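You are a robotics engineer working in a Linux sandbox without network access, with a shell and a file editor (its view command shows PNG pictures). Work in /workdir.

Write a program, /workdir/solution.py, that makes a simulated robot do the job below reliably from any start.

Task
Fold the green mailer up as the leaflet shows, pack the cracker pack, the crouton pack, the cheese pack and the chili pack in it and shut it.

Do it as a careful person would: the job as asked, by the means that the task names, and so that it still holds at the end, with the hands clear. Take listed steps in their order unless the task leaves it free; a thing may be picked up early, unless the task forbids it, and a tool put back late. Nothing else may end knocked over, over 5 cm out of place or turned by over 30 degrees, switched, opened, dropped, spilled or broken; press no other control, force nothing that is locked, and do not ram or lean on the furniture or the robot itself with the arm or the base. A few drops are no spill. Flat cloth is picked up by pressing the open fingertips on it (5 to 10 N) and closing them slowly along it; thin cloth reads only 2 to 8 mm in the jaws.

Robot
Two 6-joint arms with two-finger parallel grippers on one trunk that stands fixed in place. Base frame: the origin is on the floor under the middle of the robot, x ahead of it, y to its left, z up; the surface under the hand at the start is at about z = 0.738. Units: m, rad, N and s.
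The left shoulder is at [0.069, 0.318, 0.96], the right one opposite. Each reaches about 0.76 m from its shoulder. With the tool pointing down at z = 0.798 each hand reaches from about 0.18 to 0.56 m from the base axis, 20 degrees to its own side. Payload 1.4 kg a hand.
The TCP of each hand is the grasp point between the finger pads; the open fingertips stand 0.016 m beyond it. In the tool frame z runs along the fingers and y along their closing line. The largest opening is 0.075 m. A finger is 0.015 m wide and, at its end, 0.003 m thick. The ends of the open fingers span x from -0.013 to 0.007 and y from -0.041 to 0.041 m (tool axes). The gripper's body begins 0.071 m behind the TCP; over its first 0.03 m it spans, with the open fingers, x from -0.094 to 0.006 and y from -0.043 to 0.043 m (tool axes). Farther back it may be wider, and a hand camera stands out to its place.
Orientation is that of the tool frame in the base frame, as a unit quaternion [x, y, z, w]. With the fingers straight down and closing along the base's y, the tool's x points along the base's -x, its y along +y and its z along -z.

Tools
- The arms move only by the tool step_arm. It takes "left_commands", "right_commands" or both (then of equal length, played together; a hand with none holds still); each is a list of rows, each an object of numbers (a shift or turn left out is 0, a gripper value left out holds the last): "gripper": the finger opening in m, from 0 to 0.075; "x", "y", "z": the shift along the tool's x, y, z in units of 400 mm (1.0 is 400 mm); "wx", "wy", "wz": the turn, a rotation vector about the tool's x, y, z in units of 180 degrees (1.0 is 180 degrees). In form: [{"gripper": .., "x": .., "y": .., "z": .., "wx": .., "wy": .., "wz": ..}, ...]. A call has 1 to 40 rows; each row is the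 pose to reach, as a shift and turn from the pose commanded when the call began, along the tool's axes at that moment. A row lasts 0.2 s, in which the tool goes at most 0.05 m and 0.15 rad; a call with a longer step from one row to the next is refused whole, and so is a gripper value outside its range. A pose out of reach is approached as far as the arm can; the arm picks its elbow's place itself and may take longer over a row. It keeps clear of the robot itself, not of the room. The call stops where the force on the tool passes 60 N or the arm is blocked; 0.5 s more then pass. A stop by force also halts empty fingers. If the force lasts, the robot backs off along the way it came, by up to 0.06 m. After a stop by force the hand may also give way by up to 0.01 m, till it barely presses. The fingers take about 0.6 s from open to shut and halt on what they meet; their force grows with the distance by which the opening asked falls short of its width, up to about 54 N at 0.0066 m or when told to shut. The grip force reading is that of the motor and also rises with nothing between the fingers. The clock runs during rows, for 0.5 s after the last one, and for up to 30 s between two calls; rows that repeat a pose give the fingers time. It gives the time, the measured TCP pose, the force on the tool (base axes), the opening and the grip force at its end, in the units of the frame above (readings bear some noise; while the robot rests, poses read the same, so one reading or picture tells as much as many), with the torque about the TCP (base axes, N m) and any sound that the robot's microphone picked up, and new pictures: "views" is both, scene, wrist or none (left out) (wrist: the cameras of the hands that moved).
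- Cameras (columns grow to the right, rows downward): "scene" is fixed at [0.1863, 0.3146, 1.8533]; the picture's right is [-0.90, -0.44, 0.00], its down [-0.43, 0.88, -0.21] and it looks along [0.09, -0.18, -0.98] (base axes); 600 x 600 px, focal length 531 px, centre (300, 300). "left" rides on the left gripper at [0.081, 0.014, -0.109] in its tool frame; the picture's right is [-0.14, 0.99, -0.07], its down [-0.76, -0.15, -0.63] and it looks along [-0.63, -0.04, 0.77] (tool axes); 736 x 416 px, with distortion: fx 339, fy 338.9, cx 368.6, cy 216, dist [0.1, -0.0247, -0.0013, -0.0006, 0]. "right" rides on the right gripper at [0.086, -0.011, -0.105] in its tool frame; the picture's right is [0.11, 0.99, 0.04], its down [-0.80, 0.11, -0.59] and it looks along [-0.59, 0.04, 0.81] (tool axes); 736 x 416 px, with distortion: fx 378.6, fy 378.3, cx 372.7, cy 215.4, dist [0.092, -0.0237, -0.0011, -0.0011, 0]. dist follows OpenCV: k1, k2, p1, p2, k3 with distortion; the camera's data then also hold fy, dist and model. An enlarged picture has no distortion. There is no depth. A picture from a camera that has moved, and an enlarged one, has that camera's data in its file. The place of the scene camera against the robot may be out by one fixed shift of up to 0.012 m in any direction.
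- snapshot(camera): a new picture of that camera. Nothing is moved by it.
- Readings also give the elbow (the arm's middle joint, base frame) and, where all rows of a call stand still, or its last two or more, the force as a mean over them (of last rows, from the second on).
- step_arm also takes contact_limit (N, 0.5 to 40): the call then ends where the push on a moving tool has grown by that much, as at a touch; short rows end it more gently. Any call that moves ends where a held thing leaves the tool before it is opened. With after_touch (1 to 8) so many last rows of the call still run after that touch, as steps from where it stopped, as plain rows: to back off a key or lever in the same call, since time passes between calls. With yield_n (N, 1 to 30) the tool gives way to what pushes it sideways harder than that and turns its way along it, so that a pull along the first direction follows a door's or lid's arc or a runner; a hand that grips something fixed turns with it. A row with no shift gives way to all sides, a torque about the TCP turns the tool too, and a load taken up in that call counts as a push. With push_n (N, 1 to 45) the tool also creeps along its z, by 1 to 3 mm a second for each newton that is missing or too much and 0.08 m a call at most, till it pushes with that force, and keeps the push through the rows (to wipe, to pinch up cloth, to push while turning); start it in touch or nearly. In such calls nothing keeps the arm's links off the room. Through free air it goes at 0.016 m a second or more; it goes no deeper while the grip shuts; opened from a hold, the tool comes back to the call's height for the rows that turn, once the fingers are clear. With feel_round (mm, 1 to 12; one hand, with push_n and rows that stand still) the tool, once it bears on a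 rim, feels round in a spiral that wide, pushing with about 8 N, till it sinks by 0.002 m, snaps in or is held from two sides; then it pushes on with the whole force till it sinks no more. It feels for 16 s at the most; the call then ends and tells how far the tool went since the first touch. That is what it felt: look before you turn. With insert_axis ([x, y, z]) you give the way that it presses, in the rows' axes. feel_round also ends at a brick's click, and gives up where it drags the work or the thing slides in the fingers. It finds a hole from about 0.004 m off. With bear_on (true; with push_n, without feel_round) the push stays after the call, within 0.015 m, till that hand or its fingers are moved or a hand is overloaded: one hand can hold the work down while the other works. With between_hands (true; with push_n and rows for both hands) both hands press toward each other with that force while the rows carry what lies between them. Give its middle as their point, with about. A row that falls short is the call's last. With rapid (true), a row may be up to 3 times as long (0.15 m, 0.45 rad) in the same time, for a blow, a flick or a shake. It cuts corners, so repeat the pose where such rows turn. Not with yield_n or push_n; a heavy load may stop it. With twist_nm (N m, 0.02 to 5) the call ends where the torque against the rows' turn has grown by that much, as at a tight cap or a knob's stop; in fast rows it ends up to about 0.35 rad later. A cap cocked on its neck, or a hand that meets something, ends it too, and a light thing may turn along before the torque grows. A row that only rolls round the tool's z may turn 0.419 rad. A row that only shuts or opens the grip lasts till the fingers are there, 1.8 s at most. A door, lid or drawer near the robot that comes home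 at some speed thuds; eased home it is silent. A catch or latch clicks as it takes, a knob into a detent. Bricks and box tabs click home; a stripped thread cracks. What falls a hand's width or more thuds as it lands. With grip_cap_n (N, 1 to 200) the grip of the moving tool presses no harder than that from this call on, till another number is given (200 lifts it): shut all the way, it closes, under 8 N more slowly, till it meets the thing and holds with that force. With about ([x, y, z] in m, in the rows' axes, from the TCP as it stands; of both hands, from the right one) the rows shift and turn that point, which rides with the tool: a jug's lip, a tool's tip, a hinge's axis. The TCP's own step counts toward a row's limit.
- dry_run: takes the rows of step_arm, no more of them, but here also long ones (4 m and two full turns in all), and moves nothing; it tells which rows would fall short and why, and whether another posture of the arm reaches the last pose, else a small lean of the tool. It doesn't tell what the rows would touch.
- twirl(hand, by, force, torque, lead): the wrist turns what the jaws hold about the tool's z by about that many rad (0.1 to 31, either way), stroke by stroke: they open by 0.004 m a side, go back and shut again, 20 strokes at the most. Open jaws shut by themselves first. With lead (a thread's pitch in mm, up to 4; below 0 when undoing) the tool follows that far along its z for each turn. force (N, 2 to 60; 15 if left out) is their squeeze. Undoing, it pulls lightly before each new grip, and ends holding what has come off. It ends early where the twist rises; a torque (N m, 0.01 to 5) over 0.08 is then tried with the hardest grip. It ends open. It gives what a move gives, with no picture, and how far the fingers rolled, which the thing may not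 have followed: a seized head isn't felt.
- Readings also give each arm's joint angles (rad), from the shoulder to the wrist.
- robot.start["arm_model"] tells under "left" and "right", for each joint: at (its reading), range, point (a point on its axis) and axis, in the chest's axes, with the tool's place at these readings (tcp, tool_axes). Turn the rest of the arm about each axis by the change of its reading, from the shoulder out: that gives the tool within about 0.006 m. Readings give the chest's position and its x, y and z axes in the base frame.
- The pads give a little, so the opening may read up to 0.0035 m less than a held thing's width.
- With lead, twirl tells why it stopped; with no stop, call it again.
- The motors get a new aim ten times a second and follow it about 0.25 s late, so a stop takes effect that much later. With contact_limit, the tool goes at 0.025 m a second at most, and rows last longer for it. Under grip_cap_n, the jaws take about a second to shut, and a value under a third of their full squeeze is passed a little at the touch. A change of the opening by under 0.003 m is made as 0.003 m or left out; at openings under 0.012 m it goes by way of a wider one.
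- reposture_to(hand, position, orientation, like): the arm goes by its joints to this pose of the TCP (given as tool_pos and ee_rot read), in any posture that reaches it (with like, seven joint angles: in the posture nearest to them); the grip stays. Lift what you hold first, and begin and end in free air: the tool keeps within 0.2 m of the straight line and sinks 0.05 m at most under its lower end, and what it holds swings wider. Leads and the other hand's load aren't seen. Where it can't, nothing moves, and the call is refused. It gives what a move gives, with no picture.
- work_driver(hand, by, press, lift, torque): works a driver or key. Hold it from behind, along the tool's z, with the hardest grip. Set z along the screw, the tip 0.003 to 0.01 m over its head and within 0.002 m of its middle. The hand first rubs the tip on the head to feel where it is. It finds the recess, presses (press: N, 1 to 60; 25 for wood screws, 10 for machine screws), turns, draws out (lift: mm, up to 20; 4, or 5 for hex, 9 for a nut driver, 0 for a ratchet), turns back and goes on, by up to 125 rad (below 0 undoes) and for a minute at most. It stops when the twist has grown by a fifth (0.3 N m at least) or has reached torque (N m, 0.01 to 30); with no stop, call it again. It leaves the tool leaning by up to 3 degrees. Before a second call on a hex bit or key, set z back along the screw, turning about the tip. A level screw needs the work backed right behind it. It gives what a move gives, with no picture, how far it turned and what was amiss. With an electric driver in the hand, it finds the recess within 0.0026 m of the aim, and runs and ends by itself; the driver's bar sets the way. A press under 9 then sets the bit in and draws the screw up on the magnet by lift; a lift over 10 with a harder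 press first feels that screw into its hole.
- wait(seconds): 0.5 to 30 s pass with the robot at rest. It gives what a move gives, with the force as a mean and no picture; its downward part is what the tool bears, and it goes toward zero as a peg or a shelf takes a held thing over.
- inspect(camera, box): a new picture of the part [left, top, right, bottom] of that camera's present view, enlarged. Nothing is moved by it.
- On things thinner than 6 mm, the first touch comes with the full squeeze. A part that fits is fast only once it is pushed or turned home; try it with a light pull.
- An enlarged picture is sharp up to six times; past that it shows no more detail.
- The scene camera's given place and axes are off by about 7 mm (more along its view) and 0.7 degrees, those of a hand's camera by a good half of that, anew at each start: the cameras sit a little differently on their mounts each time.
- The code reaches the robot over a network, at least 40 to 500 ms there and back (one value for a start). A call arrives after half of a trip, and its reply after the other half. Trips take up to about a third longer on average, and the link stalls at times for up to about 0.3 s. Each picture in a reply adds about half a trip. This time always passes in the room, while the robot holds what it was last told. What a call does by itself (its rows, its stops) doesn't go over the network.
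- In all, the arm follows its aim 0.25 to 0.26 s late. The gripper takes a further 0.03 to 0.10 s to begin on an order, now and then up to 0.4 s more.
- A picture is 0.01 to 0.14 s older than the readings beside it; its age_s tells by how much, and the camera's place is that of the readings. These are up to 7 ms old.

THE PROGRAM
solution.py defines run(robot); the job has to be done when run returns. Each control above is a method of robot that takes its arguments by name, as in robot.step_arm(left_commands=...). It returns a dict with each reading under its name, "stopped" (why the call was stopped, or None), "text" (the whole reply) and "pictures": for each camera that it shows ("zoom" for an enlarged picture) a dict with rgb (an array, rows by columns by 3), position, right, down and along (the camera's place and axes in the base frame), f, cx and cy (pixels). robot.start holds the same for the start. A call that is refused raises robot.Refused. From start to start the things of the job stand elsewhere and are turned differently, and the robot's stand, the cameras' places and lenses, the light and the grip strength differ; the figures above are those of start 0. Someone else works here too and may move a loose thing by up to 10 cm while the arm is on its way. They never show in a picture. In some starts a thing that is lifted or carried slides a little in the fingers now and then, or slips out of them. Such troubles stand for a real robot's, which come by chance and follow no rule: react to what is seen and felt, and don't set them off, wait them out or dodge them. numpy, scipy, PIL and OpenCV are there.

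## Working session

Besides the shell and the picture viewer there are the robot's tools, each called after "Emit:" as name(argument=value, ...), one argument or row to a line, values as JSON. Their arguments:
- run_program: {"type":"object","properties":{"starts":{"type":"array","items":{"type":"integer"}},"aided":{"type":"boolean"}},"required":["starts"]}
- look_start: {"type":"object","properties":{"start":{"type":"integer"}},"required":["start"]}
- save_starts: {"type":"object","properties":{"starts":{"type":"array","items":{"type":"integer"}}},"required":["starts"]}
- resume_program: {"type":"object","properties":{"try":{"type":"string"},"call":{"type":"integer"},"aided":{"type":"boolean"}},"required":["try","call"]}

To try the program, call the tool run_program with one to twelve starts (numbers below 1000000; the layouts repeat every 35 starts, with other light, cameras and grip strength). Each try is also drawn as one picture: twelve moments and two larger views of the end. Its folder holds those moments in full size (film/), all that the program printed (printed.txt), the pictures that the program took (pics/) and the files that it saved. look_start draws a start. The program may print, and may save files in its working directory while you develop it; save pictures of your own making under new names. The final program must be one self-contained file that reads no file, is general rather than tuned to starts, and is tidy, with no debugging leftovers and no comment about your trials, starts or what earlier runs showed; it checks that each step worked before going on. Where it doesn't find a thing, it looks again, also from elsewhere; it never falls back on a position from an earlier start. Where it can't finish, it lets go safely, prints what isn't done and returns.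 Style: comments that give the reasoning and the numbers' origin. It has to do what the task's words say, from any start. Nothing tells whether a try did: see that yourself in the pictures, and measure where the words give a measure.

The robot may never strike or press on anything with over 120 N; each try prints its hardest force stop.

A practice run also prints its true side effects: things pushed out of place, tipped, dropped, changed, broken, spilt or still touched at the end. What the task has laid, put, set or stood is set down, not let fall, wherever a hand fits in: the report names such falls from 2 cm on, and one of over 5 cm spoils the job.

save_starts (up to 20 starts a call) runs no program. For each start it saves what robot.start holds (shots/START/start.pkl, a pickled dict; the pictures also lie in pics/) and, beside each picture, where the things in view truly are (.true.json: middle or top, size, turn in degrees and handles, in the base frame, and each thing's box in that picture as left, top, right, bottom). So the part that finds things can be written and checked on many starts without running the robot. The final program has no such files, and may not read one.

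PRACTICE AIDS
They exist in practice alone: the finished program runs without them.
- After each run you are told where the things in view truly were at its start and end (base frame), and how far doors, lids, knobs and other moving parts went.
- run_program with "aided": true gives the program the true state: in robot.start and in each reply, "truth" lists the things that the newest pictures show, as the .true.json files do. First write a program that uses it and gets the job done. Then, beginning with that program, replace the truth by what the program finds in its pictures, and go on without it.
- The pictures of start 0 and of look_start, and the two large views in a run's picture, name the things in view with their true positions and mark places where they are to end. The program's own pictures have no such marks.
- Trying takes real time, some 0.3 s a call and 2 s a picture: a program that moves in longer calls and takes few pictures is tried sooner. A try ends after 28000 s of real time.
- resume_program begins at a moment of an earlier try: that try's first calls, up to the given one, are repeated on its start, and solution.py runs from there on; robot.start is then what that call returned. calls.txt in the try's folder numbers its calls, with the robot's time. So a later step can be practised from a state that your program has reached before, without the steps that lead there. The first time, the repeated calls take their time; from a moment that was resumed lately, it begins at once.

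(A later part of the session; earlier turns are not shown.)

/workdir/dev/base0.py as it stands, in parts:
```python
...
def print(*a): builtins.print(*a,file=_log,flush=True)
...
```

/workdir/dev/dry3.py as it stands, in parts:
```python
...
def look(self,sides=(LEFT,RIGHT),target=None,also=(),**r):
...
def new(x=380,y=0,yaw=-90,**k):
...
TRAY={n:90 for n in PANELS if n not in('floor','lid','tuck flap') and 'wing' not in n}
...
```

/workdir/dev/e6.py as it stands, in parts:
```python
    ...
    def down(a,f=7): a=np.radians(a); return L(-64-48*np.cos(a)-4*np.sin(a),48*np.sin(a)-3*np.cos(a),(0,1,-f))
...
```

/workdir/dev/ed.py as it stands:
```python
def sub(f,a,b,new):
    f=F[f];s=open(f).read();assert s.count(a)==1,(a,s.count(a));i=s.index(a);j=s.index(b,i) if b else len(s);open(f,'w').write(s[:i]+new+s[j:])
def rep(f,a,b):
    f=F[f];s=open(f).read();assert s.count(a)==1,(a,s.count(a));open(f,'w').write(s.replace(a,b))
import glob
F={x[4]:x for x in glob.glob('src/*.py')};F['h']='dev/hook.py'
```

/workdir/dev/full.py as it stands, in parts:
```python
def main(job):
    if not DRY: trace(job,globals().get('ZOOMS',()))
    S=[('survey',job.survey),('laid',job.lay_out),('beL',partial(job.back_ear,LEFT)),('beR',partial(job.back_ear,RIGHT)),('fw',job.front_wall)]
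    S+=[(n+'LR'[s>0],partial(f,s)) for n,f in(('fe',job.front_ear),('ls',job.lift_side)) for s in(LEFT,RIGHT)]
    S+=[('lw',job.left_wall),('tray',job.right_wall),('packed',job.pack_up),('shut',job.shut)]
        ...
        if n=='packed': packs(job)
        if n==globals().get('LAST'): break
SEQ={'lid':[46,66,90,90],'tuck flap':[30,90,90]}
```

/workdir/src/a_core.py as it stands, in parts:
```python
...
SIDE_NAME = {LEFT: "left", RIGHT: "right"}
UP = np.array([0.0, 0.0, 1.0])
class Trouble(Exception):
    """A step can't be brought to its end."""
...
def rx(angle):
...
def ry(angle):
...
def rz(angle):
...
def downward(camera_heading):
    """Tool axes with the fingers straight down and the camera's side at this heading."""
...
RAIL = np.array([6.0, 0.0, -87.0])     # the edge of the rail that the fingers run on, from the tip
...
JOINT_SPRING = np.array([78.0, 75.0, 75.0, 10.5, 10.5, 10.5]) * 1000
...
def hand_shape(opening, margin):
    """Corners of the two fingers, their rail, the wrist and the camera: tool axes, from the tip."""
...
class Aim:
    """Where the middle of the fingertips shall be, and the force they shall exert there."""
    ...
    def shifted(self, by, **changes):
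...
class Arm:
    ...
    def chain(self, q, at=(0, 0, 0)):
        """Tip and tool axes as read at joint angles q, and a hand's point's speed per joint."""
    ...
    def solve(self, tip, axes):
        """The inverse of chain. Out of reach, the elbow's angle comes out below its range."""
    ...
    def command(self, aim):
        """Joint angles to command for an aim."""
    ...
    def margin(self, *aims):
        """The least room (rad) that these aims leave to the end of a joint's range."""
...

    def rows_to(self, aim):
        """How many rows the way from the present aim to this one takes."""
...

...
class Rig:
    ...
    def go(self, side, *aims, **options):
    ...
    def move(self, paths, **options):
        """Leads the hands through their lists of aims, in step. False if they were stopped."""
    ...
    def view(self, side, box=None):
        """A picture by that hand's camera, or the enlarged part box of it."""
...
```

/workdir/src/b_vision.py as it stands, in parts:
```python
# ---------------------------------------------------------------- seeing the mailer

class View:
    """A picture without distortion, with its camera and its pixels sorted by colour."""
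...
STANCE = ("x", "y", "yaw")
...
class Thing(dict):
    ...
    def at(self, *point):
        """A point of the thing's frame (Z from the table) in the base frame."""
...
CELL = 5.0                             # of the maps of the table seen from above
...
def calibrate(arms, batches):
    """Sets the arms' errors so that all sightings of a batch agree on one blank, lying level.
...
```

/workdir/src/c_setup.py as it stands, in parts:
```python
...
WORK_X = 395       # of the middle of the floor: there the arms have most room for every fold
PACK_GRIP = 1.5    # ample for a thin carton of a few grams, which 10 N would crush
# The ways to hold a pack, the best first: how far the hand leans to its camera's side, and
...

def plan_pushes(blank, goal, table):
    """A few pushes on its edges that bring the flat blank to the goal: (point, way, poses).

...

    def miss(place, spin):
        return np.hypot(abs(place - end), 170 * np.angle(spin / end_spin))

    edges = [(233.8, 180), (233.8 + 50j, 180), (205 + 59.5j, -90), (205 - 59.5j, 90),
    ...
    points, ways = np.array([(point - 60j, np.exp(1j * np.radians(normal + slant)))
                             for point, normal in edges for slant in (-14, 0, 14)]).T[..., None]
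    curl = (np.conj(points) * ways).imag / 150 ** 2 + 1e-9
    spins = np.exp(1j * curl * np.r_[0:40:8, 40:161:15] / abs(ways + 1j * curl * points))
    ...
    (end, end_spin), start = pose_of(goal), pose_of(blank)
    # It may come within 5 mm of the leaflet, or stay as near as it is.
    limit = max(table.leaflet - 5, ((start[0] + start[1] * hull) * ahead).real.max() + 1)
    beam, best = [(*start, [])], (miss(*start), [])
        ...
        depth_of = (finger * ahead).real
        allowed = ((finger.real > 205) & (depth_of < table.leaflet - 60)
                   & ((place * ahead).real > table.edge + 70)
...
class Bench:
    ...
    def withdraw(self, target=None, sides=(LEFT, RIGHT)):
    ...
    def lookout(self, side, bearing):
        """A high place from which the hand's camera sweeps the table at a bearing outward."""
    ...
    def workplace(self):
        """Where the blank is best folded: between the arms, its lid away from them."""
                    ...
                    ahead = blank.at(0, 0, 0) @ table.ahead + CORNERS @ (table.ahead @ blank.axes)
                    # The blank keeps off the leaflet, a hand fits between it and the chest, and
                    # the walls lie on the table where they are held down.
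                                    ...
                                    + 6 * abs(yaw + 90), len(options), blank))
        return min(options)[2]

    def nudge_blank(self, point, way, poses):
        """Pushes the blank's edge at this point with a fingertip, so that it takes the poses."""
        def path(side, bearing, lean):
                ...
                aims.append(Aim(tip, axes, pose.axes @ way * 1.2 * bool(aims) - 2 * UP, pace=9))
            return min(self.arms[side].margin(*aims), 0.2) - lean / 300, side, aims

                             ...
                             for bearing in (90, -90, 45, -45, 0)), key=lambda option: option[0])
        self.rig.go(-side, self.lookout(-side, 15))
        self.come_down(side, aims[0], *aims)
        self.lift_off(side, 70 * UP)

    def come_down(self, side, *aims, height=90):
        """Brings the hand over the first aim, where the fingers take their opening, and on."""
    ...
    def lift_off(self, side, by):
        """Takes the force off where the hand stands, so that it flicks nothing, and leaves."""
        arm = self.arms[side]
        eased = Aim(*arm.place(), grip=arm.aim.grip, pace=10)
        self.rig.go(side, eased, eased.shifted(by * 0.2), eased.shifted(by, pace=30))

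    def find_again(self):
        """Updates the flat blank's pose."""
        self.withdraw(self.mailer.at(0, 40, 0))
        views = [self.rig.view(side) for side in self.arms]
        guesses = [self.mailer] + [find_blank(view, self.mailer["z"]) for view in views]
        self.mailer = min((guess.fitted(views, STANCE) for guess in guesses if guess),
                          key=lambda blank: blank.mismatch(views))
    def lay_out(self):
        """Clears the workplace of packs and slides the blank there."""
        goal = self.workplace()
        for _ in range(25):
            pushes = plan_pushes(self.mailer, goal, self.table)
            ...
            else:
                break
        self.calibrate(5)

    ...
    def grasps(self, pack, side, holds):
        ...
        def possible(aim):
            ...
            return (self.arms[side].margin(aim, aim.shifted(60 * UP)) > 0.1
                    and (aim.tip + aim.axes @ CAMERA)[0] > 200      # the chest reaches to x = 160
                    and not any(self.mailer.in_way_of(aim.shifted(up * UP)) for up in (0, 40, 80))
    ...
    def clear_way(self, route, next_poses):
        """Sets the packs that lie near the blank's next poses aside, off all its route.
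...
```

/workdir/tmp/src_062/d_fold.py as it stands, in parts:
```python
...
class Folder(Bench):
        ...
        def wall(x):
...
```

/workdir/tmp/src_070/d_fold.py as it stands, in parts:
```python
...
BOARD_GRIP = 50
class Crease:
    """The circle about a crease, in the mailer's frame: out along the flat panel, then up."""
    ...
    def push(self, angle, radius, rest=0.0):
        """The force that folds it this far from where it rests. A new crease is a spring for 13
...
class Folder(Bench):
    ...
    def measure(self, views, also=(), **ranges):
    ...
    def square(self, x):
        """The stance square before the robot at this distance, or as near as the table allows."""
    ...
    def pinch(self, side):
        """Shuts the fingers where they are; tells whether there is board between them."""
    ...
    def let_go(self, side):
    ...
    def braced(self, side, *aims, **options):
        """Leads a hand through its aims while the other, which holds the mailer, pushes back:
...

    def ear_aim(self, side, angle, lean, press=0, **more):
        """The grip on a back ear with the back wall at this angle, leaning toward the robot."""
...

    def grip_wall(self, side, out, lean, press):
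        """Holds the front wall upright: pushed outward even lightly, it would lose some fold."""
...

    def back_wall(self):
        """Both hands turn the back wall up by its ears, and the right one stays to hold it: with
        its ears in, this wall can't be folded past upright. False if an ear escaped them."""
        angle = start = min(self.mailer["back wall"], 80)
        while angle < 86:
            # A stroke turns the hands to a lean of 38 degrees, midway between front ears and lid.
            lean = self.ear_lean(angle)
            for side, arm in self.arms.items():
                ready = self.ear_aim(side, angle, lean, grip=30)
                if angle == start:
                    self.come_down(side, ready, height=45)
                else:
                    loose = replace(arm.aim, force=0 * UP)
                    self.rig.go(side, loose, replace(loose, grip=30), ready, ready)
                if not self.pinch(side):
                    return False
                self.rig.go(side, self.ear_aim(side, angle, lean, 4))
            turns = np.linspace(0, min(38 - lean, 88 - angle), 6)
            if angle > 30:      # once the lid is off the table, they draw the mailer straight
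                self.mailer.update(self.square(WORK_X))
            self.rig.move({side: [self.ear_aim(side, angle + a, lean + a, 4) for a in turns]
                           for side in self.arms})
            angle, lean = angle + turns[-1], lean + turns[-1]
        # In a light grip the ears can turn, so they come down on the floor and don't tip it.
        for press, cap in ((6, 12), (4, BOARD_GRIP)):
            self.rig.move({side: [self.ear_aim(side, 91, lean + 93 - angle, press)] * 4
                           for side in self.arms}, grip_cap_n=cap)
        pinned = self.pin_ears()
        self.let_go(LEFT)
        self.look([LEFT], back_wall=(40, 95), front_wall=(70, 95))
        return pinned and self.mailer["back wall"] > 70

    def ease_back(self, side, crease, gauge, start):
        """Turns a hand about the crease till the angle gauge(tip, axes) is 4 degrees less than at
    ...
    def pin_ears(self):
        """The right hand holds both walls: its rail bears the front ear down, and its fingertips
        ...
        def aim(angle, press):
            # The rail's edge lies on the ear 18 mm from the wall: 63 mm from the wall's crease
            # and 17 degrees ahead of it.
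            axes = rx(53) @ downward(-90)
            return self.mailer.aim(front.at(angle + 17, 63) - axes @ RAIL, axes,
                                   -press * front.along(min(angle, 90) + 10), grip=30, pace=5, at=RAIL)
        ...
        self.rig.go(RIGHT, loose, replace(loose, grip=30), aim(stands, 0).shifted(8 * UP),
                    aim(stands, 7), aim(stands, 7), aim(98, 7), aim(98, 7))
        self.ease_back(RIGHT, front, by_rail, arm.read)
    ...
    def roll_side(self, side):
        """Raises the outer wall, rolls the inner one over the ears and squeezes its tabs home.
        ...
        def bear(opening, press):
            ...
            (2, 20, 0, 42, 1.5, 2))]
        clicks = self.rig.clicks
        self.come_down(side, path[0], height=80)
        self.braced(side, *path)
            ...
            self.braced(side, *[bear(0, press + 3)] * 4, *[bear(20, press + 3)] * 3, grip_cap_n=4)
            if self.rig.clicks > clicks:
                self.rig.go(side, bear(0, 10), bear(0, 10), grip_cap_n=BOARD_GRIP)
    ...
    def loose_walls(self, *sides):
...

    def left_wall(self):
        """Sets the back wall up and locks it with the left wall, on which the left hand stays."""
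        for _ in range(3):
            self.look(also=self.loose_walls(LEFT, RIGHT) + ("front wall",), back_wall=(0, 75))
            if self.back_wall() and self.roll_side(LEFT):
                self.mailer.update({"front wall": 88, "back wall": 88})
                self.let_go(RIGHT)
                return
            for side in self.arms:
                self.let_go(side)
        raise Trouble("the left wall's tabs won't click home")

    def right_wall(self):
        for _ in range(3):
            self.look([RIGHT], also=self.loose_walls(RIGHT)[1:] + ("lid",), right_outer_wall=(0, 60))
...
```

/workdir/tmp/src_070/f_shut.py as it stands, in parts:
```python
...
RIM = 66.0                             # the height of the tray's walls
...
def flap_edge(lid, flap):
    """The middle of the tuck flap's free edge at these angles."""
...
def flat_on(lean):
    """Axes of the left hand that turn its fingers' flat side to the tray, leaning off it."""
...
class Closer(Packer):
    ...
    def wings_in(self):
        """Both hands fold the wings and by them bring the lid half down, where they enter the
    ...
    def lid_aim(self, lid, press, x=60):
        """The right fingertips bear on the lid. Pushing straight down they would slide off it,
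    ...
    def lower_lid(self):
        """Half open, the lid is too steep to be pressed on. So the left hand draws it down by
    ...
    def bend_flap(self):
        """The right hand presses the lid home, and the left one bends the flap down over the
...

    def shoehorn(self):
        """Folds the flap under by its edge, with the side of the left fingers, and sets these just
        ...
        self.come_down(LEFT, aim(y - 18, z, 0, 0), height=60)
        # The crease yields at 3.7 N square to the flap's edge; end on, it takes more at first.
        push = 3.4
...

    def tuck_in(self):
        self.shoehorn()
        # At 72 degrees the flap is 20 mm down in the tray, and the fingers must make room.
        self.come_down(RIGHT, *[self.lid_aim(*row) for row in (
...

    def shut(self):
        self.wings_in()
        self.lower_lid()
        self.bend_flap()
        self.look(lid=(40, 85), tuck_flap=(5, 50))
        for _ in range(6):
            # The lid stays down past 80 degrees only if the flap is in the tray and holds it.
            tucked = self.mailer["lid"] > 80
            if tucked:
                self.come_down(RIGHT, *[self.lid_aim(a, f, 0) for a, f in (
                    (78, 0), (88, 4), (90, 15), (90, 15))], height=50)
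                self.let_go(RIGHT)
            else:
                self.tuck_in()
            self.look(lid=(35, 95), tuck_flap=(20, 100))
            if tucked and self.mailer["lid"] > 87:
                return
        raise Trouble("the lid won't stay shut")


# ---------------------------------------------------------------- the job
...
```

```bash
cd /workdir; python3 - <<'E'
exec(open('dev/ed.py').read())
# ---- left wall
sub('d','    def ear_aim(self','    def grip_wall','''    def ear_aim(self, side, angle, lean, press=0, corner=False, **more):
        """The grip on a back ear with the back wall at this angle, leaning toward the robot.

        Its middle is 56 mm from the crease and 52 degrees ahead of the wall. At the upright
        wall, only a grip on the ear's upper corner leaves the front ear room to come down."""
        radius, ahead = (66, 35) if corner else (56, 52)
        crease = Crease((100 * side, 64, 1.5), (0, 1, 0), 200)
        axes = rx(lean) @ downward(-90)
        tip = crease.at(angle + ahead, radius) + axes @ (4, 0, 12)
        return self.mailer.aim(tip, axes, -press * UP, pace=7, **more)

    def ear_lean(self, angle):
        """The least lean at which both hands reach, and keep their sloping side off the lid."""
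        for lean in np.arange(max(angle - 52, -15), 30, 3):
            if all(arm.margin(self.ear_aim(side, angle, lean, corner=angle > 25).shifted(up * UP)) > 0.1
                   for side, arm in self.arms.items() for up in (0, 110)):
                break
        return lean

''')
sub('d','    def back_wall(self','    def ease_back','''    def back_wall(self):
        """Both hands turn the back wall up by its ears, and the right one stays to hold it: with
        its ears in, this wall can't be folded past upright. False if an ear escaped them."""
        angle = start = min(self.mailer["back wall"], 80)
        while angle < 86:
            # A stroke turns the hands to a lean of 38 degrees, midway between front ears and lid.
            lean, aim = self.ear_lean(angle), partial(self.ear_aim, corner=angle > 25)
            for side, arm in self.arms.items():
                ready = aim(side, angle, lean, grip=30)
                if angle == start:
                    self.come_down(side, ready, height=45)
                else:
                    loose = replace(arm.aim, force=0 * UP)
                    self.rig.go(side, loose, replace(loose, grip=30), ready, ready)
                if not self.pinch(side):
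                    return False
                self.rig.go(side, aim(side, angle, lean, 4))
            turns = np.linspace(0, min(38 - lean, 88 - angle), 6)
            if angle > 30:      # once the lid is off the table, they draw the mailer straight
                self.mailer.update(self.square(WORK_X))
            self.rig.move({side: [aim(side, angle + a, lean + a, 4) for a in turns] for side in self.arms})
            angle, lean = angle + turns[-1], lean + turns[-1]
        # In a light grip the ears can turn, so they come down on the floor and don't tip it.
        for press, cap in ((7, 12), (5, BOARD_GRIP)):
            self.rig.move({side: [aim(side, 91, lean + 93 - angle, press)] * 4 for side in self.arms},
                          grip_cap_n=cap)
        pinned = self.pin_ears()
        self.let_go(LEFT)
        self.look([LEFT], back_wall=(40, 95), front_wall=(70, 95))
        return pinned

''')
rep('d','''            # The rail's edge lies on the ear 18 mm from the wall: 63 mm from the wall's crease
            # and 17 degrees ahead of it.
            axes = rx(53) @ downward(-90)
            return self.mailer.aim(front.at(angle + 17, 63) - axes @ RAIL, axes,''','''            # The rail's edge lies on the ear 22 mm from the wall: 64 mm from the wall's crease
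            # and 20 degrees ahead of it.
            axes = rx(54) @ downward(-90)
            return self.mailer.aim(front.at(angle + 20, 64) - axes @ RAIL, axes,''')
rep('d','aim(stands, 7), aim(stands, 7), aim(98, 7), aim(98, 7))','aim(stands, 7), aim(stands, 7), aim(97, 7), aim(97, 7))')
sub('d','''        clicks = self.rig.clicks
        self.come_down(side, path[0]''','''            if self.rig.clicks > clicks:''','''        arm, clicks = self.arms[side], self.rig.clicks
        self.come_down(side, path[0], height=80)
        self.braced(side, *path, *[bear(42, 22)] * 3, bear(36, 15))
        for press in (25, 30, 35):
            # The tabs scrape the floor and have to lift the inner wall by 2 mm, which the pads'
            # friction hinders. Each squeeze gains some; the double wall reads 9 mm at last.
            for _ in range(10):
                self.braced(side, *[bear(min(arm.width + 8, 30), 8)] * 3, *[bear(0, 8)] * 3,
                            *[bear(0, 3)] * 3, grip_cap_n=200)
                if arm.width < 10.5:
                    break
            self.braced(side, *[bear(0, press)] * 4, *[bear(20, press)] * 3, grip_cap_n=4)
''')
sub('d','    def left_wall(self','    def right_wall','''    def left_wall(self):
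        """Sets the back wall up and locks it with the left wall, on which the left hand stays."""
        for least in (84, 84, 83, 81, 80):
            self.look(also=self.loose_walls(LEFT, RIGHT) + ("front wall",), back_wall=(0, 75))
            if (self.back_wall() and min(self.mailer["front wall"], self.mailer["back wall"] - 1) > least
                    and self.roll_side(LEFT)):
                self.mailer.update({"front wall": 88, "back wall": 88})
                self.let_go(RIGHT)
                return
            for side in self.arms:
                self.let_go(side)
        raise Trouble("the left wall's tabs won't click home")

''')
# ---- lid
sub('f','    def shoehorn(self','        # The crease yields at 3.7','''    def flap_seen(self, sides=(LEFT, RIGHT)):
        """Where the flap's edge is. From the sides, lid and flap show in profile."""
        self.rig.move({side: [self.mailer.aim((200 * side, -80, 150), ry(25 * side) @ downward(90 * side - 90),
                                              grip=75, swing=True, pace=40)] * 2 for side in sides})
        self.measure([self.rig.view(side) for side in sides], lid=(35, 95), tuck_flap=(4, 112))
        return flap_edge(self.mailer["lid"], self.mailer["tuck flap"])

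    def raise_lid(self):
        """Lifts the lid by the flap's edge, which leans on the side of the left fingers."""
        def aim(lid, push, back=0):
            _, y, z = flap_edge(lid, self.mailer["tuck flap"])
            return self.mailer.aim((38, y + 2 - back, max(z - 24, 10)), flat_on(30), (0, push, push / 2), pace=6)

        lids = [lid for lid in np.arange(self.mailer["lid"], 40, -2)
                if flap_edge(lid, self.mailer["tuck flap"])[2] < 128]
        self.come_down(LEFT, aim(lids[0], 0, 42), height=90)
        self.braced(LEFT, aim(lids[0], 0, 6), *map(aim, lids, np.linspace(2.5, 1, len(lids))))
        self.lift_off(LEFT, self.mailer.axes @ (-60, -55, 60))

    def shoehorn(self):
        """Folds the flap under by its edge, with the side of the left fingers, and sets these just
        inside the front wall, where they will guide it down."""
        def aim(y, z, lean, push, lift=0.0):
            return self.mailer.aim((38, y, z), flat_on(lean), (0, push, lift), pace=5)

        _, y, z = flap_edge(self.mailer["lid"], self.mailer["tuck flap"]) - (0, 4, 20)
        self.come_down(LEFT, aim(y - 18, z, 0, 0), height=70)
''')
sub('f','    def tuck_in(self','        # At 72 degrees','''    def tuck_in(self, edge):
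        rim = self.mailer.aim((99, 0, RIM), ry(40) @ downward(-90), pace=10)
        self.rig.go(RIGHT, rim.shifted(rim.axes @ (0, 0, -70), swing=True, pace=40))
        self.come_down(RIGHT, *[replace(rim, force=-f * UP) for f in (0, 3, 25)], height=12)
        # The lid has to rise as the flap is pushed under it. For that the flap's edge must stand
        # 35 mm higher than the lid's crease, and the wings' friction may keep it lower.
        for _ in range(3):
            if edge[2] < 100:
                self.raise_lid()
                edge = self.flap_seen([LEFT])
        self.shoehorn()
''')
sub('f','    def shut(self','\n\n# ------','''    def shut(self):
        self.wings_in()
        self.lower_lid()
        self.bend_flap()
        pressed = False
        for _ in range(7):
            edge = self.flap_seen()
            if edge[1] < -72 or edge[2] > RIM - 10:         # not in the tray
                self.tuck_in(edge)
                pressed = False
            elif pressed and self.mailer["lid"] > 87:
                self.withdraw()
                return
            else:
                self.come_down(RIGHT, *[self.lid_aim(a, f, 0) for a, f in (
                    (78, 0), (88, 4), (90, 15), (90, 15))], height=50)
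                self.let_go(RIGHT)
                pressed = True
        raise Trouble("the lid won't stay shut")
''')
# ---- layout
rep('c','def plan_pushes(blank, goal, table):','def plan_pushes(blank, goal, table, barred):')
rep('c','''        return np.hypot(abs(place - end), 170 * np.angle(spin / end_spin))
''','''        cramped = np.maximum(min(LEAST_X, goal["x"]) - (place - 60j * spin).real, 0)
        return np.hypot(abs(place - end), 170 * np.angle(spin / end_spin)) + 4 * cramped
''')
rep('c','''                             for point, normal in edges for slant in (-14, 0, 14)]).T[..., None]''','''                             for point, normal in edges for slant in (-14, 0, 14)
                             if all(abs(point - complex(*bar[:2])) > 1 for bar in barred)]).T[..., None]''')
rep('c','''    # It may come within 5 mm of the leaflet, or stay as near as it is.
    limit = max(table.leaflet - 5,''','''    # It may come up to the leaflet, as closely as the map tells, or stay as near as it is.
    limit = max(table.leaflet + CELL,''')
rep('c','(finger.real > 205)','(finger.real > CHEST + 70)')
rep('c','''PACK_GRIP =''','''CHEST = 160        # how far the robot's chest reaches ahead
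LEAST_X = 338      # any nearer, a hand hardly fits between the chest and the flat front wall
PACK_GRIP =''')
sub('c','''                    # The blank keeps off the leaflet''','''        return min(options)[2]''','''                    # The blank keeps off the leaflet and the chest, and its walls lie on the
                    # table where they are held down.
                    gap = table.leaflet - ahead.max()
                    lacks = [-gap, (12 - gap) / 10, (LEAST_X - x) / 2]
                    lacks += [table.edge - blank.at(side * a, b, 0) @ table.ahead
                              for side in (LEFT, RIGHT) for a, b in ((0, -122), (100, -80), (235, 0))]
                    options.append((20 * np.maximum(lacks, 0).sum() + abs(x - WORK_X) + 1.5 * abs(y)
                                    + 6 * abs(yaw + 90), len(options), blank))
''')
sub('c','''            return min(self.arms[side].margin(*aims), 0.2)''','''        self.rig.go(-side, self.lookout(-side, 15))
        self.come_down''','''            arm = self.arms[side]
            nearest = min((aim.tip + np.vstack(hand_shape(0, 0)[2:]) @ aim.axes.T)[:, 0].min() for aim in aims)
            room = min(arm.margin(*aims), (nearest - CHEST - 10) / 150, 0.15)
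            digging = max(abs(arm.digging(aim, poses[0].axes @ way)) for aim in (aims[0], aims[-1]))
            return min(room, 5 * room) - 0.3 * digging ** 2 - abs(lean) / 600, side, aims

        # Any side of the fingers may lead but their sloping one, which would ride up.
        _, side, aims = max((path(side, bearing, lean) for side in self.arms for lean in range(-20, 21, 10)
                             for bearing in (90, -90, 45, -45, 0)), key=lambda option: option[0])
''')
rep('a','''    def rows_to(self, aim):''','''    def digging(self, aim, way):
        """How much harder the tip bears down for each N that holds it back on this way. As on a
        shovel, friction jams it on the table once this passes 1."""
        speeds = self.chain(self.command(aim))[2]
        force = np.linalg.solve(speeds.T / JOINT_SPRING @ speeds, way)
        return -force[2] / (force @ way)

    def rows_to(self, aim):''')
sub('c','''        goal = self.workplace()
''','''        self.calibrate(5)''','''        goal, barred = self.workplace(), []
        for _ in range(20):
            before, pushes = self.mailer, plan_pushes(self.mailer, goal, self.table, barred)
            if self.clear_way([pose for push in pushes for pose in push[2]] + [goal],
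                              pushes[0][2] if pushes else [self.mailer]):
                self.find_again()
            elif pushes and len(barred) < 4:
                point, _, poses = pushes[0]
                self.nudge_blank(*pushes[0])
                self.find_again()
                # A push that comes to nothing isn't tried again.
                gone, meant = (np.linalg.norm(pose.at(*point) - before.at(*point))
                               for pose in (self.mailer, poses[-1]))
                if gone < meant / 4:
                    barred.append(point)
            else:
                break
''')
E
cat dev/dry3.py; python3 dev/build.py final
```

```text
"""dry3.py x 'code': dry-run code on the sources, the mailer at x"""
import glob,sys,os
src=''.join(open(f).read() for f in sorted(glob.glob('src/*.py')));lib=open('dev/drylib.py').read().replace('cc[0]<205','cc[0]<225')
exec(src);exec(lib)
Rig=DryRig
SEQ={}
def look(self,sides=(LEFT,RIGHT),target=None,also=(),**r):
    for n in r:
        n=n.replace('_',' ')
        if SEQ.get(n): self.mailer[n]=SEQ[n].pop(0)
    self.withdraw(target,sides);return []
Folder.look=look;Folder.measure=lambda *a,**k:[];DryRig.view=lambda *a:None;Packer.held_off=lambda *a:0;Packer.covers_floor=Folder.pinch=Bench.sight_pack=Bench.holds=lambda *a:True
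def new(x=380,y=0,yaw=-90,**k):
    global job
    job=Job(Fake());job.fakew=0;job.table=Table.__new__(Table);job.table.ahead=np.array([1.,0,0]);job.table.edge=x-85;job.mailer.update(x=x,y=y,yaw=yaw);job.mailer.update({n.replace('_',' '):v for n,v in k.items()});job.rig.quiet=True;job.withdraw();job.rig.quiet=False;return job
TRAY={n:90 for n in PANELS if n not in('floor','lid','tuck flap') and 'wing' not in n}
exec(sys.argv[1] if len(sys.argv)>1 else sys.stdin.read())
```

```bash
cd /workdir; grep -n "_width" dev/drylib.py | head -3; sed -i "s/(aim.tip + aim.axes @ CAMERA)\[0\] > 200      # the chest reaches to x = 160/(aim.tip + aim.axes @ CAMERA)[0] > CHEST + 40/" src/c_setup.py; cat > tmp/t1.py <<'E'
cases={14:(7,191,647,280,150,-94),18:(3,155,645,292,139,-109),16:(-5,172,654,317,126,-103),10:(-3,164,660,348,-26,-69)}
for s,(ty,e,l,x,y,yaw) in cases.items():
    j=new(x,y,yaw);t=j.table;t.yaw=ty;t.ahead=rz(ty)[:,0];t.edge=e;t.leaflet=l
    g=j.workplace();print(s,'goal',g['x'],g['y'],g['yaw'])
    j.rig.quiet=True
    def cd(side,*aims,**k):
        a=j.arms[side];w=aims[-1].tip-aims[0].tip;w[2]=0;w/=np.linalg.norm(w)
        print('    ',SIDE_NAME[side],'tip',aims[0].tip.round(),'->',aims[-1].tip.round(),'lean %.0f'%np.degrees(np.arccos(-aims[0].axes[2,2])),'dig %.2f %.2f'%(a.digging(aims[0],w),a.digging(aims[-1],w)),'margin %.2f'%a.margin(*aims))
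    j.come_down=cd
    for _ in range(8):
        P=plan_pushes(j.mailer,g,t,[])
        if not P: break
        j.nudge_blank(*P[0]);j.mailer=P[0][2][-1];print('  ',P[0][0][:2],'-> %.0f %.0f %.0f'%tuple(j.mailer[k] for k in STANCE))
a=j.arms[LEFT]
for b in (90,-90,45,-45,0): print(b,[round(a.digging(Aim(np.array([275,205,738.]),rz(-24)@ry(-l)@rz(24)@downward(b-9)),rz(-9)[:,0]),2) for l in(-20,-10,0,10,20)])
E
python3 dev/dry3.py < tmp/t1.py 2>&1 | sed 's/np.float64//g' | tail -50
```

```text
27:    start={h+k:v for h,y in(('left',.3),('right',-.3)) for k,v in(('_tool_pos',[.3,y,.96]),('_ee_rot',[0,1,0,0]),('_width',.075))}
Traceback (most recent call last):
  File "/workdir/dev/dry3.py", line 17, in <module>
    exec(sys.argv[1] if len(sys.argv)>1 else sys.stdin.read())
    ~~~~^^^^^^^^^^^^^^^^^^^^^^^^^^^^^^^^^^^^^^^^^^^^^^^^^^^^^^
  File "<string>", line 3, in <module>
  File "/workdir/dev/dry3.py", line 15, in new
    job=Job(Fake());job.fakew=0;job.table=Table.__new__(Table);job.table.ahead=np.array([1.,0,0]);job.table.edge=x-85;job.mailer.update(x=x,y=y,yaw=yaw);job.mailer.update({n.replace('_',' '):v for n,v in k.items()});job.rig.quiet=True;job.withdraw();job.rig.quiet=False;return job
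  File "<string>", line 871, in __init__
  File "<string>", line 224, in __init__
  File "<string>", line 234, in note
KeyError: 'left_grasp_force'
```

```bash
cd /workdir; sed -i "s/('_width',.075))/('_width',.075),('_grasp_force',2))/" dev/drylib.py; python3 dev/dry3.py < tmp/t1.py 2>&1 | sed 's/np.float64//g' | tail -50
```

```text
14 goal 335 -10 -90
     left tip [294. 399. 738.] -> [322. 228. 738.] lean 10 dig -0.03 0.13 margin 0.88
   [-234.    0.] -> 309 -8 -93
     right tip [ 340. -260.  738.] -> [ 418. -140.  738.] lean 10 dig 0.00 0.09 margin 0.51
   lift_off MARGIN -0.13 ('r', 2, 3)  
   [234.  50.] -> 330 85 -80
     left tip [394. 274. 738.] -> [433. 152. 738.] lean 10 dig 0.02 0.08 margin 0.46
   lift_off MARGIN -0.13 ('l', 2, 3)  
   [-160.   95.] -> 338 -11 -90
18 goal 330 0 -90
     left tip [430. -79. 738.] -> [497.  -8. 738.] lean 10 dig 0.08 0.19 margin 0.22
   [146. 205.] -> 303 154 -94
     left tip [316. 403. 738.] -> [345. 232. 738.] lean 10 dig -0.03 0.12 margin 0.82
   [-234.    0.] -> 332 -4 -93
16 goal 340 0 -90
     left tip [484. -78. 738.] -> [511.  -1. 738.] lean 10 dig -0.18 0.02 margin 0.34
   [146. 205.] -> 311 155 -92
     left tip [316. 405. 738.] -> [350. 235. 738.] lean 10 dig -0.02 0.12 margin 0.81
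   [-234.    0.] -> 345 -2 -91
10 goal 340 0 -90
     right tip [ 318. -225.  738.] -> [ 278. -153.  738.] lean 10 dig 0.12 0.27 margin 0.87
   [160. -95.] -> 344 23 -80
     left tip [521. 219. 738.] -> [540. 154. 738.] lean 0 dig 0.29 0.31 margin 0.15
   [-146.  205.] -> 338 0 -89
90 [(-0.48), (0.22), (1.3), (1.93), (1.9)]
-90 [(-0.74), (0.14), (1.73), (2.44), (2.19)]
45 [(-0.03), (1.03), (1.87), (1.97), (1.7)]
-45 [(-0.21), (1.25), (2.37), (2.35), (1.92)]
0 [(0.19), (1.53), (2.25), (2.12), (1.72)]
```

```bash
cd /workdir; cat > tmp/t2.py <<'E'
j=new(460,0,-90,**TRAY,left_lid_wing=89,right_lid_wing=89,lid=88,tuck_flap=16)
L=[(88,16),(66,16)]
def ms(*a,**k):
    j.mailer['lid'],j.mailer['tuck flap']=L.pop(0)
j.measure=ms
j.tuck_in(j.flap_seen())
print('--- wall')
for x in (335,400,470):
  j=new(x,0,-90,front_wall=78,left_front_ear=90,right_front_ear=90,left_back_ear=90,right_back_ear=90,left_outer_wall=18,right_outer_wall=18)
  print(x,[j.ear_lean(a) for a in (0,26,30,50,60)])
j.rig.quiet=False
j=new(395,0,-90,front_wall=78,left_front_ear=90,right_front_ear=90,left_back_ear=90,right_back_ear=90,left_outer_wall=18,right_outer_wall=18)
j.ease_back=lambda *a:0
j.back_wall()
E
python3 dev/dry3.py < tmp/t2.py 2>&1 | sed 's/np.float64//g; s/np.int64//g' | cut -c1-170| tail -40
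```

```text
   come_down   r tip~right wall top 12@0
   raise_lid   l finger~tuck flap 2@1
   shoehorn   l finger~tuck flap 0@2; l cam~tuck flap 1@2
   shoehorn   l finger~tuck flap 0@0; l cam~tuck flap 1@0; l rail~tuck flap 8@0
   shoehorn   l finger~tuck flap 0@0; l rail~tuck flap 0@1; l cam~tuck flap 1@0; l cam~lid 1@0; l finger~lid 0@0; l wrist~tuck flap 7@3
   come_down   r finger~lid 5@3
   tuck_in   l finger~tuck flap 0@0; l rail~tuck flap 1@0; l cam~tuck flap 1@0
   tuck_in   r finger~lid 0@1
   lift_off   r finger~lid 1@0
--- wall
335 [(-3), (-3), (-3), (-2), (8)]
400 [(6), (9), (9), (4), (8)]
470 [(21), (21), (21), (19), (14)]
   back_wall   l finger~left back ear 1@0
   back_wall   r finger~right back ear 0@0
   back_wall   l finger~left back ear 1@0; r finger~right back ear 0@0; l cam~left front ear 4@5; r cam~right front ear 4@5
   back_wall   l cam~left front ear 4@0
   back_wall   r cam~right front ear 4@0
   pin_ears   r rail~right front ear 4@3; r cam~table -6@5; r cam~front wall 1@5
```

```bash
cd /workdir; sed -i 's/- (0, 4, 20)$/- (0, 4, 16)/' src/f_shut.py; sed -i "s/if n==globals().get('LAST'): break/if n in(globals().get('LAST'),globals().get('LASTS',{}).get(CK)): break/" dev/full.py; X='LASTS={"survey":"fw","lsR":"tray"}' python3 dev/build.py full 070 lsR,packed,survey
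```

```text
070_start11 lsR 379; 070_start15 lsR 358; 070_start16 lsR 348; 070_start4 lsR 400; 070_start6 lsR 363; 070_start7 lsR 375; 070_start9 lsR 382; 070_start11 packed 633; 070_start15 packed 571; 070_start16 packed 552; 070_start6 packed 567; 070_start7 packed 595; 070_start11 survey 65; 070_start13 survey 78; 070_start14 survey 65; 070_start15 survey 65; 070_start16 survey 65; 070_start18 survey 65; 070_start4 survey 65; 070_start6 survey 65; 070_start7 survey 65; 070_start9 survey 65; 
```

Emit:
resume_program(
  try="070_start7",
  call=595,
  aided=true,
)

```text
start 7: the program ran to its end; ended at 1387 s after 94 calls; force stops 0; side effects: tb crackers broken; picture: runs/083_start7/film.png
truly, at the start (base frame, m): green mailer middle [0.343, 0.227, 0.733], turned -67.0 degrees; cracker pack middle [0.202, 0.55, 0.741], turned 14.0 degrees; green mailer inside top [0.347, 0.229, 0.735], turned -67.0 degrees; crouton pack middle [0.59, -0.014, 0.741], turned -62.0 degrees; cheese pack middle [0.442, 0.56, 0.741], turned -60.0 degrees; chili pack middle [0.425, -0.139, 0.739], turned 126.0 degrees; green mailer right front ear middle [0.307, 0.072, 0.733], turned to -0.0 degrees (shut 90.0, open 0.0); green mailer right wall top middle [0.41, 0.071, 0.733], turned to 0.0 degrees (shut 90.0, open 0.0); green mailer right inner wall middle [0.423, 0.039, 0.733], turned to 0.0 degrees (shut 90.0, open 0.0); green mailer right outer wall middle [0.396, 0.103, 0.733], turned to 0.0 degrees (shut 90.0, open 0.0); green mailer front wall middle [0.256, 0.19, 0.733], turned to 0.0 degrees (shut 90.0, open 0.0); wooden taster spoon middle [0.124, 0.867, 0.782], turned -100.0 degrees; dome lid middle [0.213, 0.849, 0.74], turned 64.0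 degrees; green mailer left inner wall middle [0.263, 0.415, 0.733], turned to 0.0 degrees (shut 90.0, open 0.0); green mailer right back ear middle [0.48, 0.146, 0.733], turned to 0.0 degrees (shut 90.0, open 0.0); green mailer left wall top middle [0.277, 0.384, 0.733], turned to 0.0 degrees (shut 90.0, open 0.0)
truly, at the end (base frame, m): green mailer middle [0.445, 0.009, 0.733], turned -90.0 degrees; green mailer right wall top middle [0.446, -0.091, 0.796], turned to 90.5 degrees (shut 90.0, open 0.0); green mailer left wall top middle [0.445, 0.109, 0.796], turned to 90.2 degrees (shut 90.0, open 0.0); green mailer right lid wing middle [0.446, -0.084, 0.77], turned to 88.8 degrees (shut 90.0, open 0.0); green mailer right outer wall middle [0.446, -0.095, 0.765], turned to 89.6 degrees (shut 90.0, open 0.0); green mailer right inner wall middle [0.446, -0.088, 0.765], turned to 89.0 degrees (shut 90.0, open 0.0); green mailer left lid wing middle [0.445, 0.101, 0.77], turned to 89.0 degrees (shut 90.0, open 0.0); green mailer left outer wall middle [0.445, 0.112, 0.765], turned to 89.6 degrees (shut 90.0, open 0.0); green mailer left inner wall middle [0.445, 0.105, 0.765], turned to 89.1 degrees (shut 90.0, open 0.0); green mailer front wall middle [0.381, 0.009, 0.764], turned to 89.3 degrees (shut 90.0, open 0.0); green mailer tuck flap middle [0.384, 0.009, 0.763], turned to 88.2 degrees (shut 90.0, open 0.0); green mailer lid middle [0.446, 0.009, 0.794], turned to 91.3 degrees (shut 90.0, open 0.0); green mailer back wall middle [0.509, 0.009, 0.765], turned to 90.8 degrees (shut 90.0, open 0.0)
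truly, parts that move: green mailer right front ear turns from 90 (shut) to 0 (open) degrees: -0 at the start, -0.4 to 163.4 on the way, 89.6 at the end; green mailer right wall top turns from 90 (shut) to 0 (open) degrees: 0 at the start, 0 to 99.4 on the way, 90.5 at the end; green mailer right inner wall turns from 90 (shut) to 0 (open) degrees: 0 at the start, 0 to 109.9 on the way, 89 at the end; green mailer right outer wall turns from 90 (shut) to 0 (open) degrees: 0 at the start, 0 to 90.4 on the way, 89.6 at the end; green mailer front wall turns from 90 (shut) to 0 (open) degrees: 0 at the start, 0 to 134.3 on the way, 89.3 at the end; green mailer left inner wall turns from 90 (shut) to 0 (open) degrees: 0 at the start, 0 to 111.5 on the way, 89.1 at the end; green mailer right back ear turns from 90 (shut) to 0 (open) degrees: 0 at the start, 0 to 155.7 on the way, 89.6 at the end; green mailer left wall top turns from 90 (shut) to 0 (open) degrees: 0 at the start, 0 to 99.2 on the way, 90.2 at the end
```

Emit:
resume_program(
  try="070_start11",
  call=379,
  aided=true,
)

```text
start 11: the program ran to its end; ended at 988 s after 177 calls; force stops 0; side effects: none; picture: runs/084_start11/film.png
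truly, at the start (base frame, m): green mailer middle [0.366, 0.016, 0.745], turned -122.0 degrees; cracker pack middle [0.679, 0.123, 0.752], turned 146.0 degrees; green mailer inside top [0.369, 0.014, 0.747], turned -122.0 degrees; crouton pack middle [0.444, -0.319, 0.752], turned -148.0 degrees; cheese pack middle [0.315, -0.267, 0.753], turned 27.0 degrees; chili pack middle [0.549, 0.426, 0.752], turned 119.0 degrees; green mailer right outer wall middle [0.295, -0.099, 0.745], turned to 0.0 degrees (shut 90.0, open 0.0); green mailer left front ear middle [0.353, 0.175, 0.745], turned to -0.0 degrees (shut 90.0, open 0.0); green mailer right wall top middle [0.277, -0.129, 0.745], turned to 0.0 degrees (shut 90.0, open 0.0); green mailer right back ear middle [0.379, -0.143, 0.745], turned to 0.0 degrees (shut 90.0, open 0.0); green mailer right inner wall middle [0.259, -0.158, 0.745], turned to 0.0 degrees (shut 90.0, open 0.0); green mailer left outer wall middle [0.437, 0.131, 0.745], turned to 0.0 degrees (shut 90.0, open 0.0); green mailer left wall top middle [0.455, 0.161, 0.745], turned to 0.0 degrees (shut 90.0, open 0.0); green mailer right front ear middle [0.218, -0.044, 0.745], turned to -0.0 degrees (shut 90.0, open 0.0); green mailer left inner wall middle [0.473, 0.19, 0.745], turned to 0.0 degrees (shut 90.0, open 0.0); green mailer front wall middle [0.285, 0.066, 0.745], turned to 0.0 degrees (shut 90.0, open 0.0)
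truly, at the end (base frame, m): green mailer middle [0.414, -0.007, 0.745], turned -91.0 degrees; cracker pack middle [0.381, 0.411, 0.752], turned -161.0 degrees; green mailer inside top [0.418, -0.007, 0.747], turned -91.0 degrees; crouton pack middle [0.444, -0.319, 0.752], turned -148.0 degrees; cheese pack middle [0.358, -0.386, 0.753], turned -17.0 degrees; chili pack middle [0.549, 0.426, 0.752], turned 119.0 degrees; green mailer right wall top middle [0.412, -0.107, 0.808], turned to 91.3 degrees (shut 90.0, open 0.0); green mailer right lid wing middle [0.475, -0.124, 0.872], turned to 7.7 degrees (shut 90.0, open 0.0); green mailer right front ear middle [0.376, -0.107, 0.776], turned to 89.6 degrees (shut 90.0, open 0.0); green mailer left wall top middle [0.416, 0.093, 0.808], turned to 90.2 degrees (shut 90.0, open 0.0); green mailer left front ear middle [0.38, 0.094, 0.776], turned to 89.6 degrees (shut 90.0, open 0.0); green mailer left lid wing middle [0.478, 0.107, 0.872], turned to 8.7 degrees (shut 90.0, open 0.0); green mailer right outer wall middle [0.412, -0.111, 0.777], turned to 89.6 degrees (shut 90.0, open 0.0); green mailer right inner wall middle [0.412, -0.104, 0.777], turned to 88.0 degrees (shut 90.0, open 0.0); green mailer left outer wall middle [0.416, 0.096, 0.777], turned to 89.6 degrees (shut 90.0, open 0.0); green mailer tuck flap middle [0.481, -0.008, 0.961], turned to -0.3 degrees (shut 90.0, open 0.0)
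truly, parts that move: green mailer right outer wall turns from 90 (shut) to 0 (open) degrees: 0 at the start, 0 to 90.4 on the way, 89.6 at the end; green mailer left front ear turns from 90 (shut) to 0 (open) degrees: -0 at the start, -0 to 90.3 on the way, 89.6 at the end; green mailer right wall top turns from 90 (shut) to 0 (open) degrees: 0 at the start, 0 to 98.9 on the way, 91.3 at the end; green mailer right back ear turns from 90 (shut) to 0 (open) degrees: 0 at the start, 0 to 92.9 on the way, 89.6 at the end; green mailer right inner wall turns from 90 (shut) to 0 (open) degrees: 0 at the start, 0 to 110.1 on the way, 88 at the end; green mailer left outer wall turns from 90 (shut) to 0 (open) degrees: 0 at the start, 0 to 89.9 on the way, 89.6 at the end; green mailer left wall top turns from 90 (shut) to 0 (open) degrees: 0 at the start, 0 to 98.1 on the way, 90.2 at the end; green mailer right front ear turns from 90 (shut) to 0 (open) degrees: -0 at the start, -0 to 92.4 on the way, 89.6 at the end
```

Emit:
resume_program(
  try="070_start9",
  call=382,
  aided=true,
)

```text
start 9: the program ran to its end; ended at 920 s after 123 calls; force stops 0; side effects: tb crackers broken; picture: runs/085_start9/film.png
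truly, at the start (base frame, m): green mailer middle [0.392, 0.146, 0.733], turned -101.0 degrees; cracker pack middle [0.268, 0.344, 0.741], turned 18.0 degrees; green mailer inside top [0.396, 0.145, 0.735], turned -101.0 degrees; crouton pack middle [0.406, -0.169, 0.741], turned 173.0 degrees; cheese pack middle [0.579, 0.403, 0.74], turned -174.0 degrees; chili pack middle [0.298, -0.19, 0.74], turned 80.0 degrees; green mailer right front ear middle [0.275, 0.037, 0.733], turned to -0.0 degrees (shut 90.0, open 0.0); green mailer right inner wall middle [0.354, -0.055, 0.733], turned to 0.0 degrees (shut 90.0, open 0.0); green mailer right wall top middle [0.36, -0.021, 0.733], turned to 0.0 degrees (shut 90.0, open 0.0); green mailer right outer wall middle [0.367, 0.013, 0.733], turned to 0.0 degrees (shut 90.0, open 0.0); green mailer left front ear middle [0.324, 0.29, 0.733], turned to -0.0 degrees (shut 90.0, open 0.0); green mailer front wall middle [0.299, 0.164, 0.733], turned to 0.0 degrees (shut 90.0, open 0.0); green mailer left outer wall middle [0.418, 0.278, 0.733], turned to 0.0 degrees (shut 90.0, open 0.0); green mailer left wall top middle [0.425, 0.312, 0.733], turned to 0.0 degrees (shut 90.0, open 0.0); green mailer right back ear middle [0.46, 0.001, 0.733], turned to 0.0 degrees (shut 90.0, open 0.0); green mailer left inner wall middle [0.431, 0.346, 0.733], turned to 0.0 degrees (shut 90.0, open 0.0)
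truly, at the end (base frame, m): green mailer middle [0.419, -0.011, 0.733], turned -95.0 degrees; cracker pack middle [0.457, 0.482, 0.741], turned 29.0 degrees; green mailer inside top [0.423, -0.012, 0.735], turned -95.0 degrees; crouton pack middle [0.528, -0.348, 0.741], turned 174.0 degrees; cheese pack middle [0.579, 0.403, 0.74], turned -174.0 degrees; chili pack middle [0.423, -0.368, 0.74], turned -10.0 degrees; green mailer left wall top middle [0.428, 0.088, 0.796], turned to 90.8 degrees (shut 90.0, open 0.0); green mailer right wall top middle [0.41, -0.111, 0.796], turned to 90.5 degrees (shut 90.0, open 0.0); green mailer right lid wing middle [0.472, -0.132, 0.86], turned to 4.5 degrees (shut 90.0, open 0.0); green mailer left lid wing middle [0.492, 0.097, 0.86], turned to 6.8 degrees (shut 90.0, open 0.0); green mailer left outer wall middle [0.429, 0.092, 0.765], turned to 89.6 degrees (shut 90.0, open 0.0); green mailer right outer wall middle [0.409, -0.115, 0.765], turned to 89.6 degrees (shut 90.0, open 0.0); green mailer left inner wall middle [0.428, 0.084, 0.765], turned to 88.6 degrees (shut 90.0, open 0.0); green mailer right inner wall middle [0.41, -0.107, 0.765], turned to 88.9 degrees (shut 90.0, open 0.0); green mailer front wall middle [0.355, -0.005, 0.764], turned to 89.3 degrees (shut 90.0, open 0.0); green mailer tuck flap middle [0.486, -0.018, 0.949], turned to -0.0 degrees (shut 90.0, open 0.0)
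truly, parts that move: green mailer right front ear turns from 90 (shut) to 0 (open) degrees: -0 at the start, -0 to 93.7 on the way, 89.6 at the end; green mailer right inner wall turns from 90 (shut) to 0 (open) degrees: 0 at the start, 0 to 106.1 on the way, 88.9 at the end; green mailer right wall top turns from 90 (shut) to 0 (open) degrees: 0 at the start, 0 to 98.8 on the way, 90.5 at the end; green mailer right outer wall turns from 90 (shut) to 0 (open) degrees: 0 at the start, 0 to 90.4 on the way, 89.6 at the end; green mailer left front ear turns from 90 (shut) to 0 (open) degrees: -0 at the start, -0 to 91.1 on the way, 89.6 at the end; green mailer front wall turns from 90 (shut) to 0 (open) degrees: 0 at the start, 0 to 90.2 on the way, 89.3 at the end; green mailer left outer wall turns from 90 (shut) to 0 (open) degrees: 0 at the start, 0 to 90.4 on the way, 89.6 at the end; green mailer left wall top turns from 90 (shut) to 0 (open) degrees: 0 at the start, 0 to 98.9 on the way, 90.8 at the end
```

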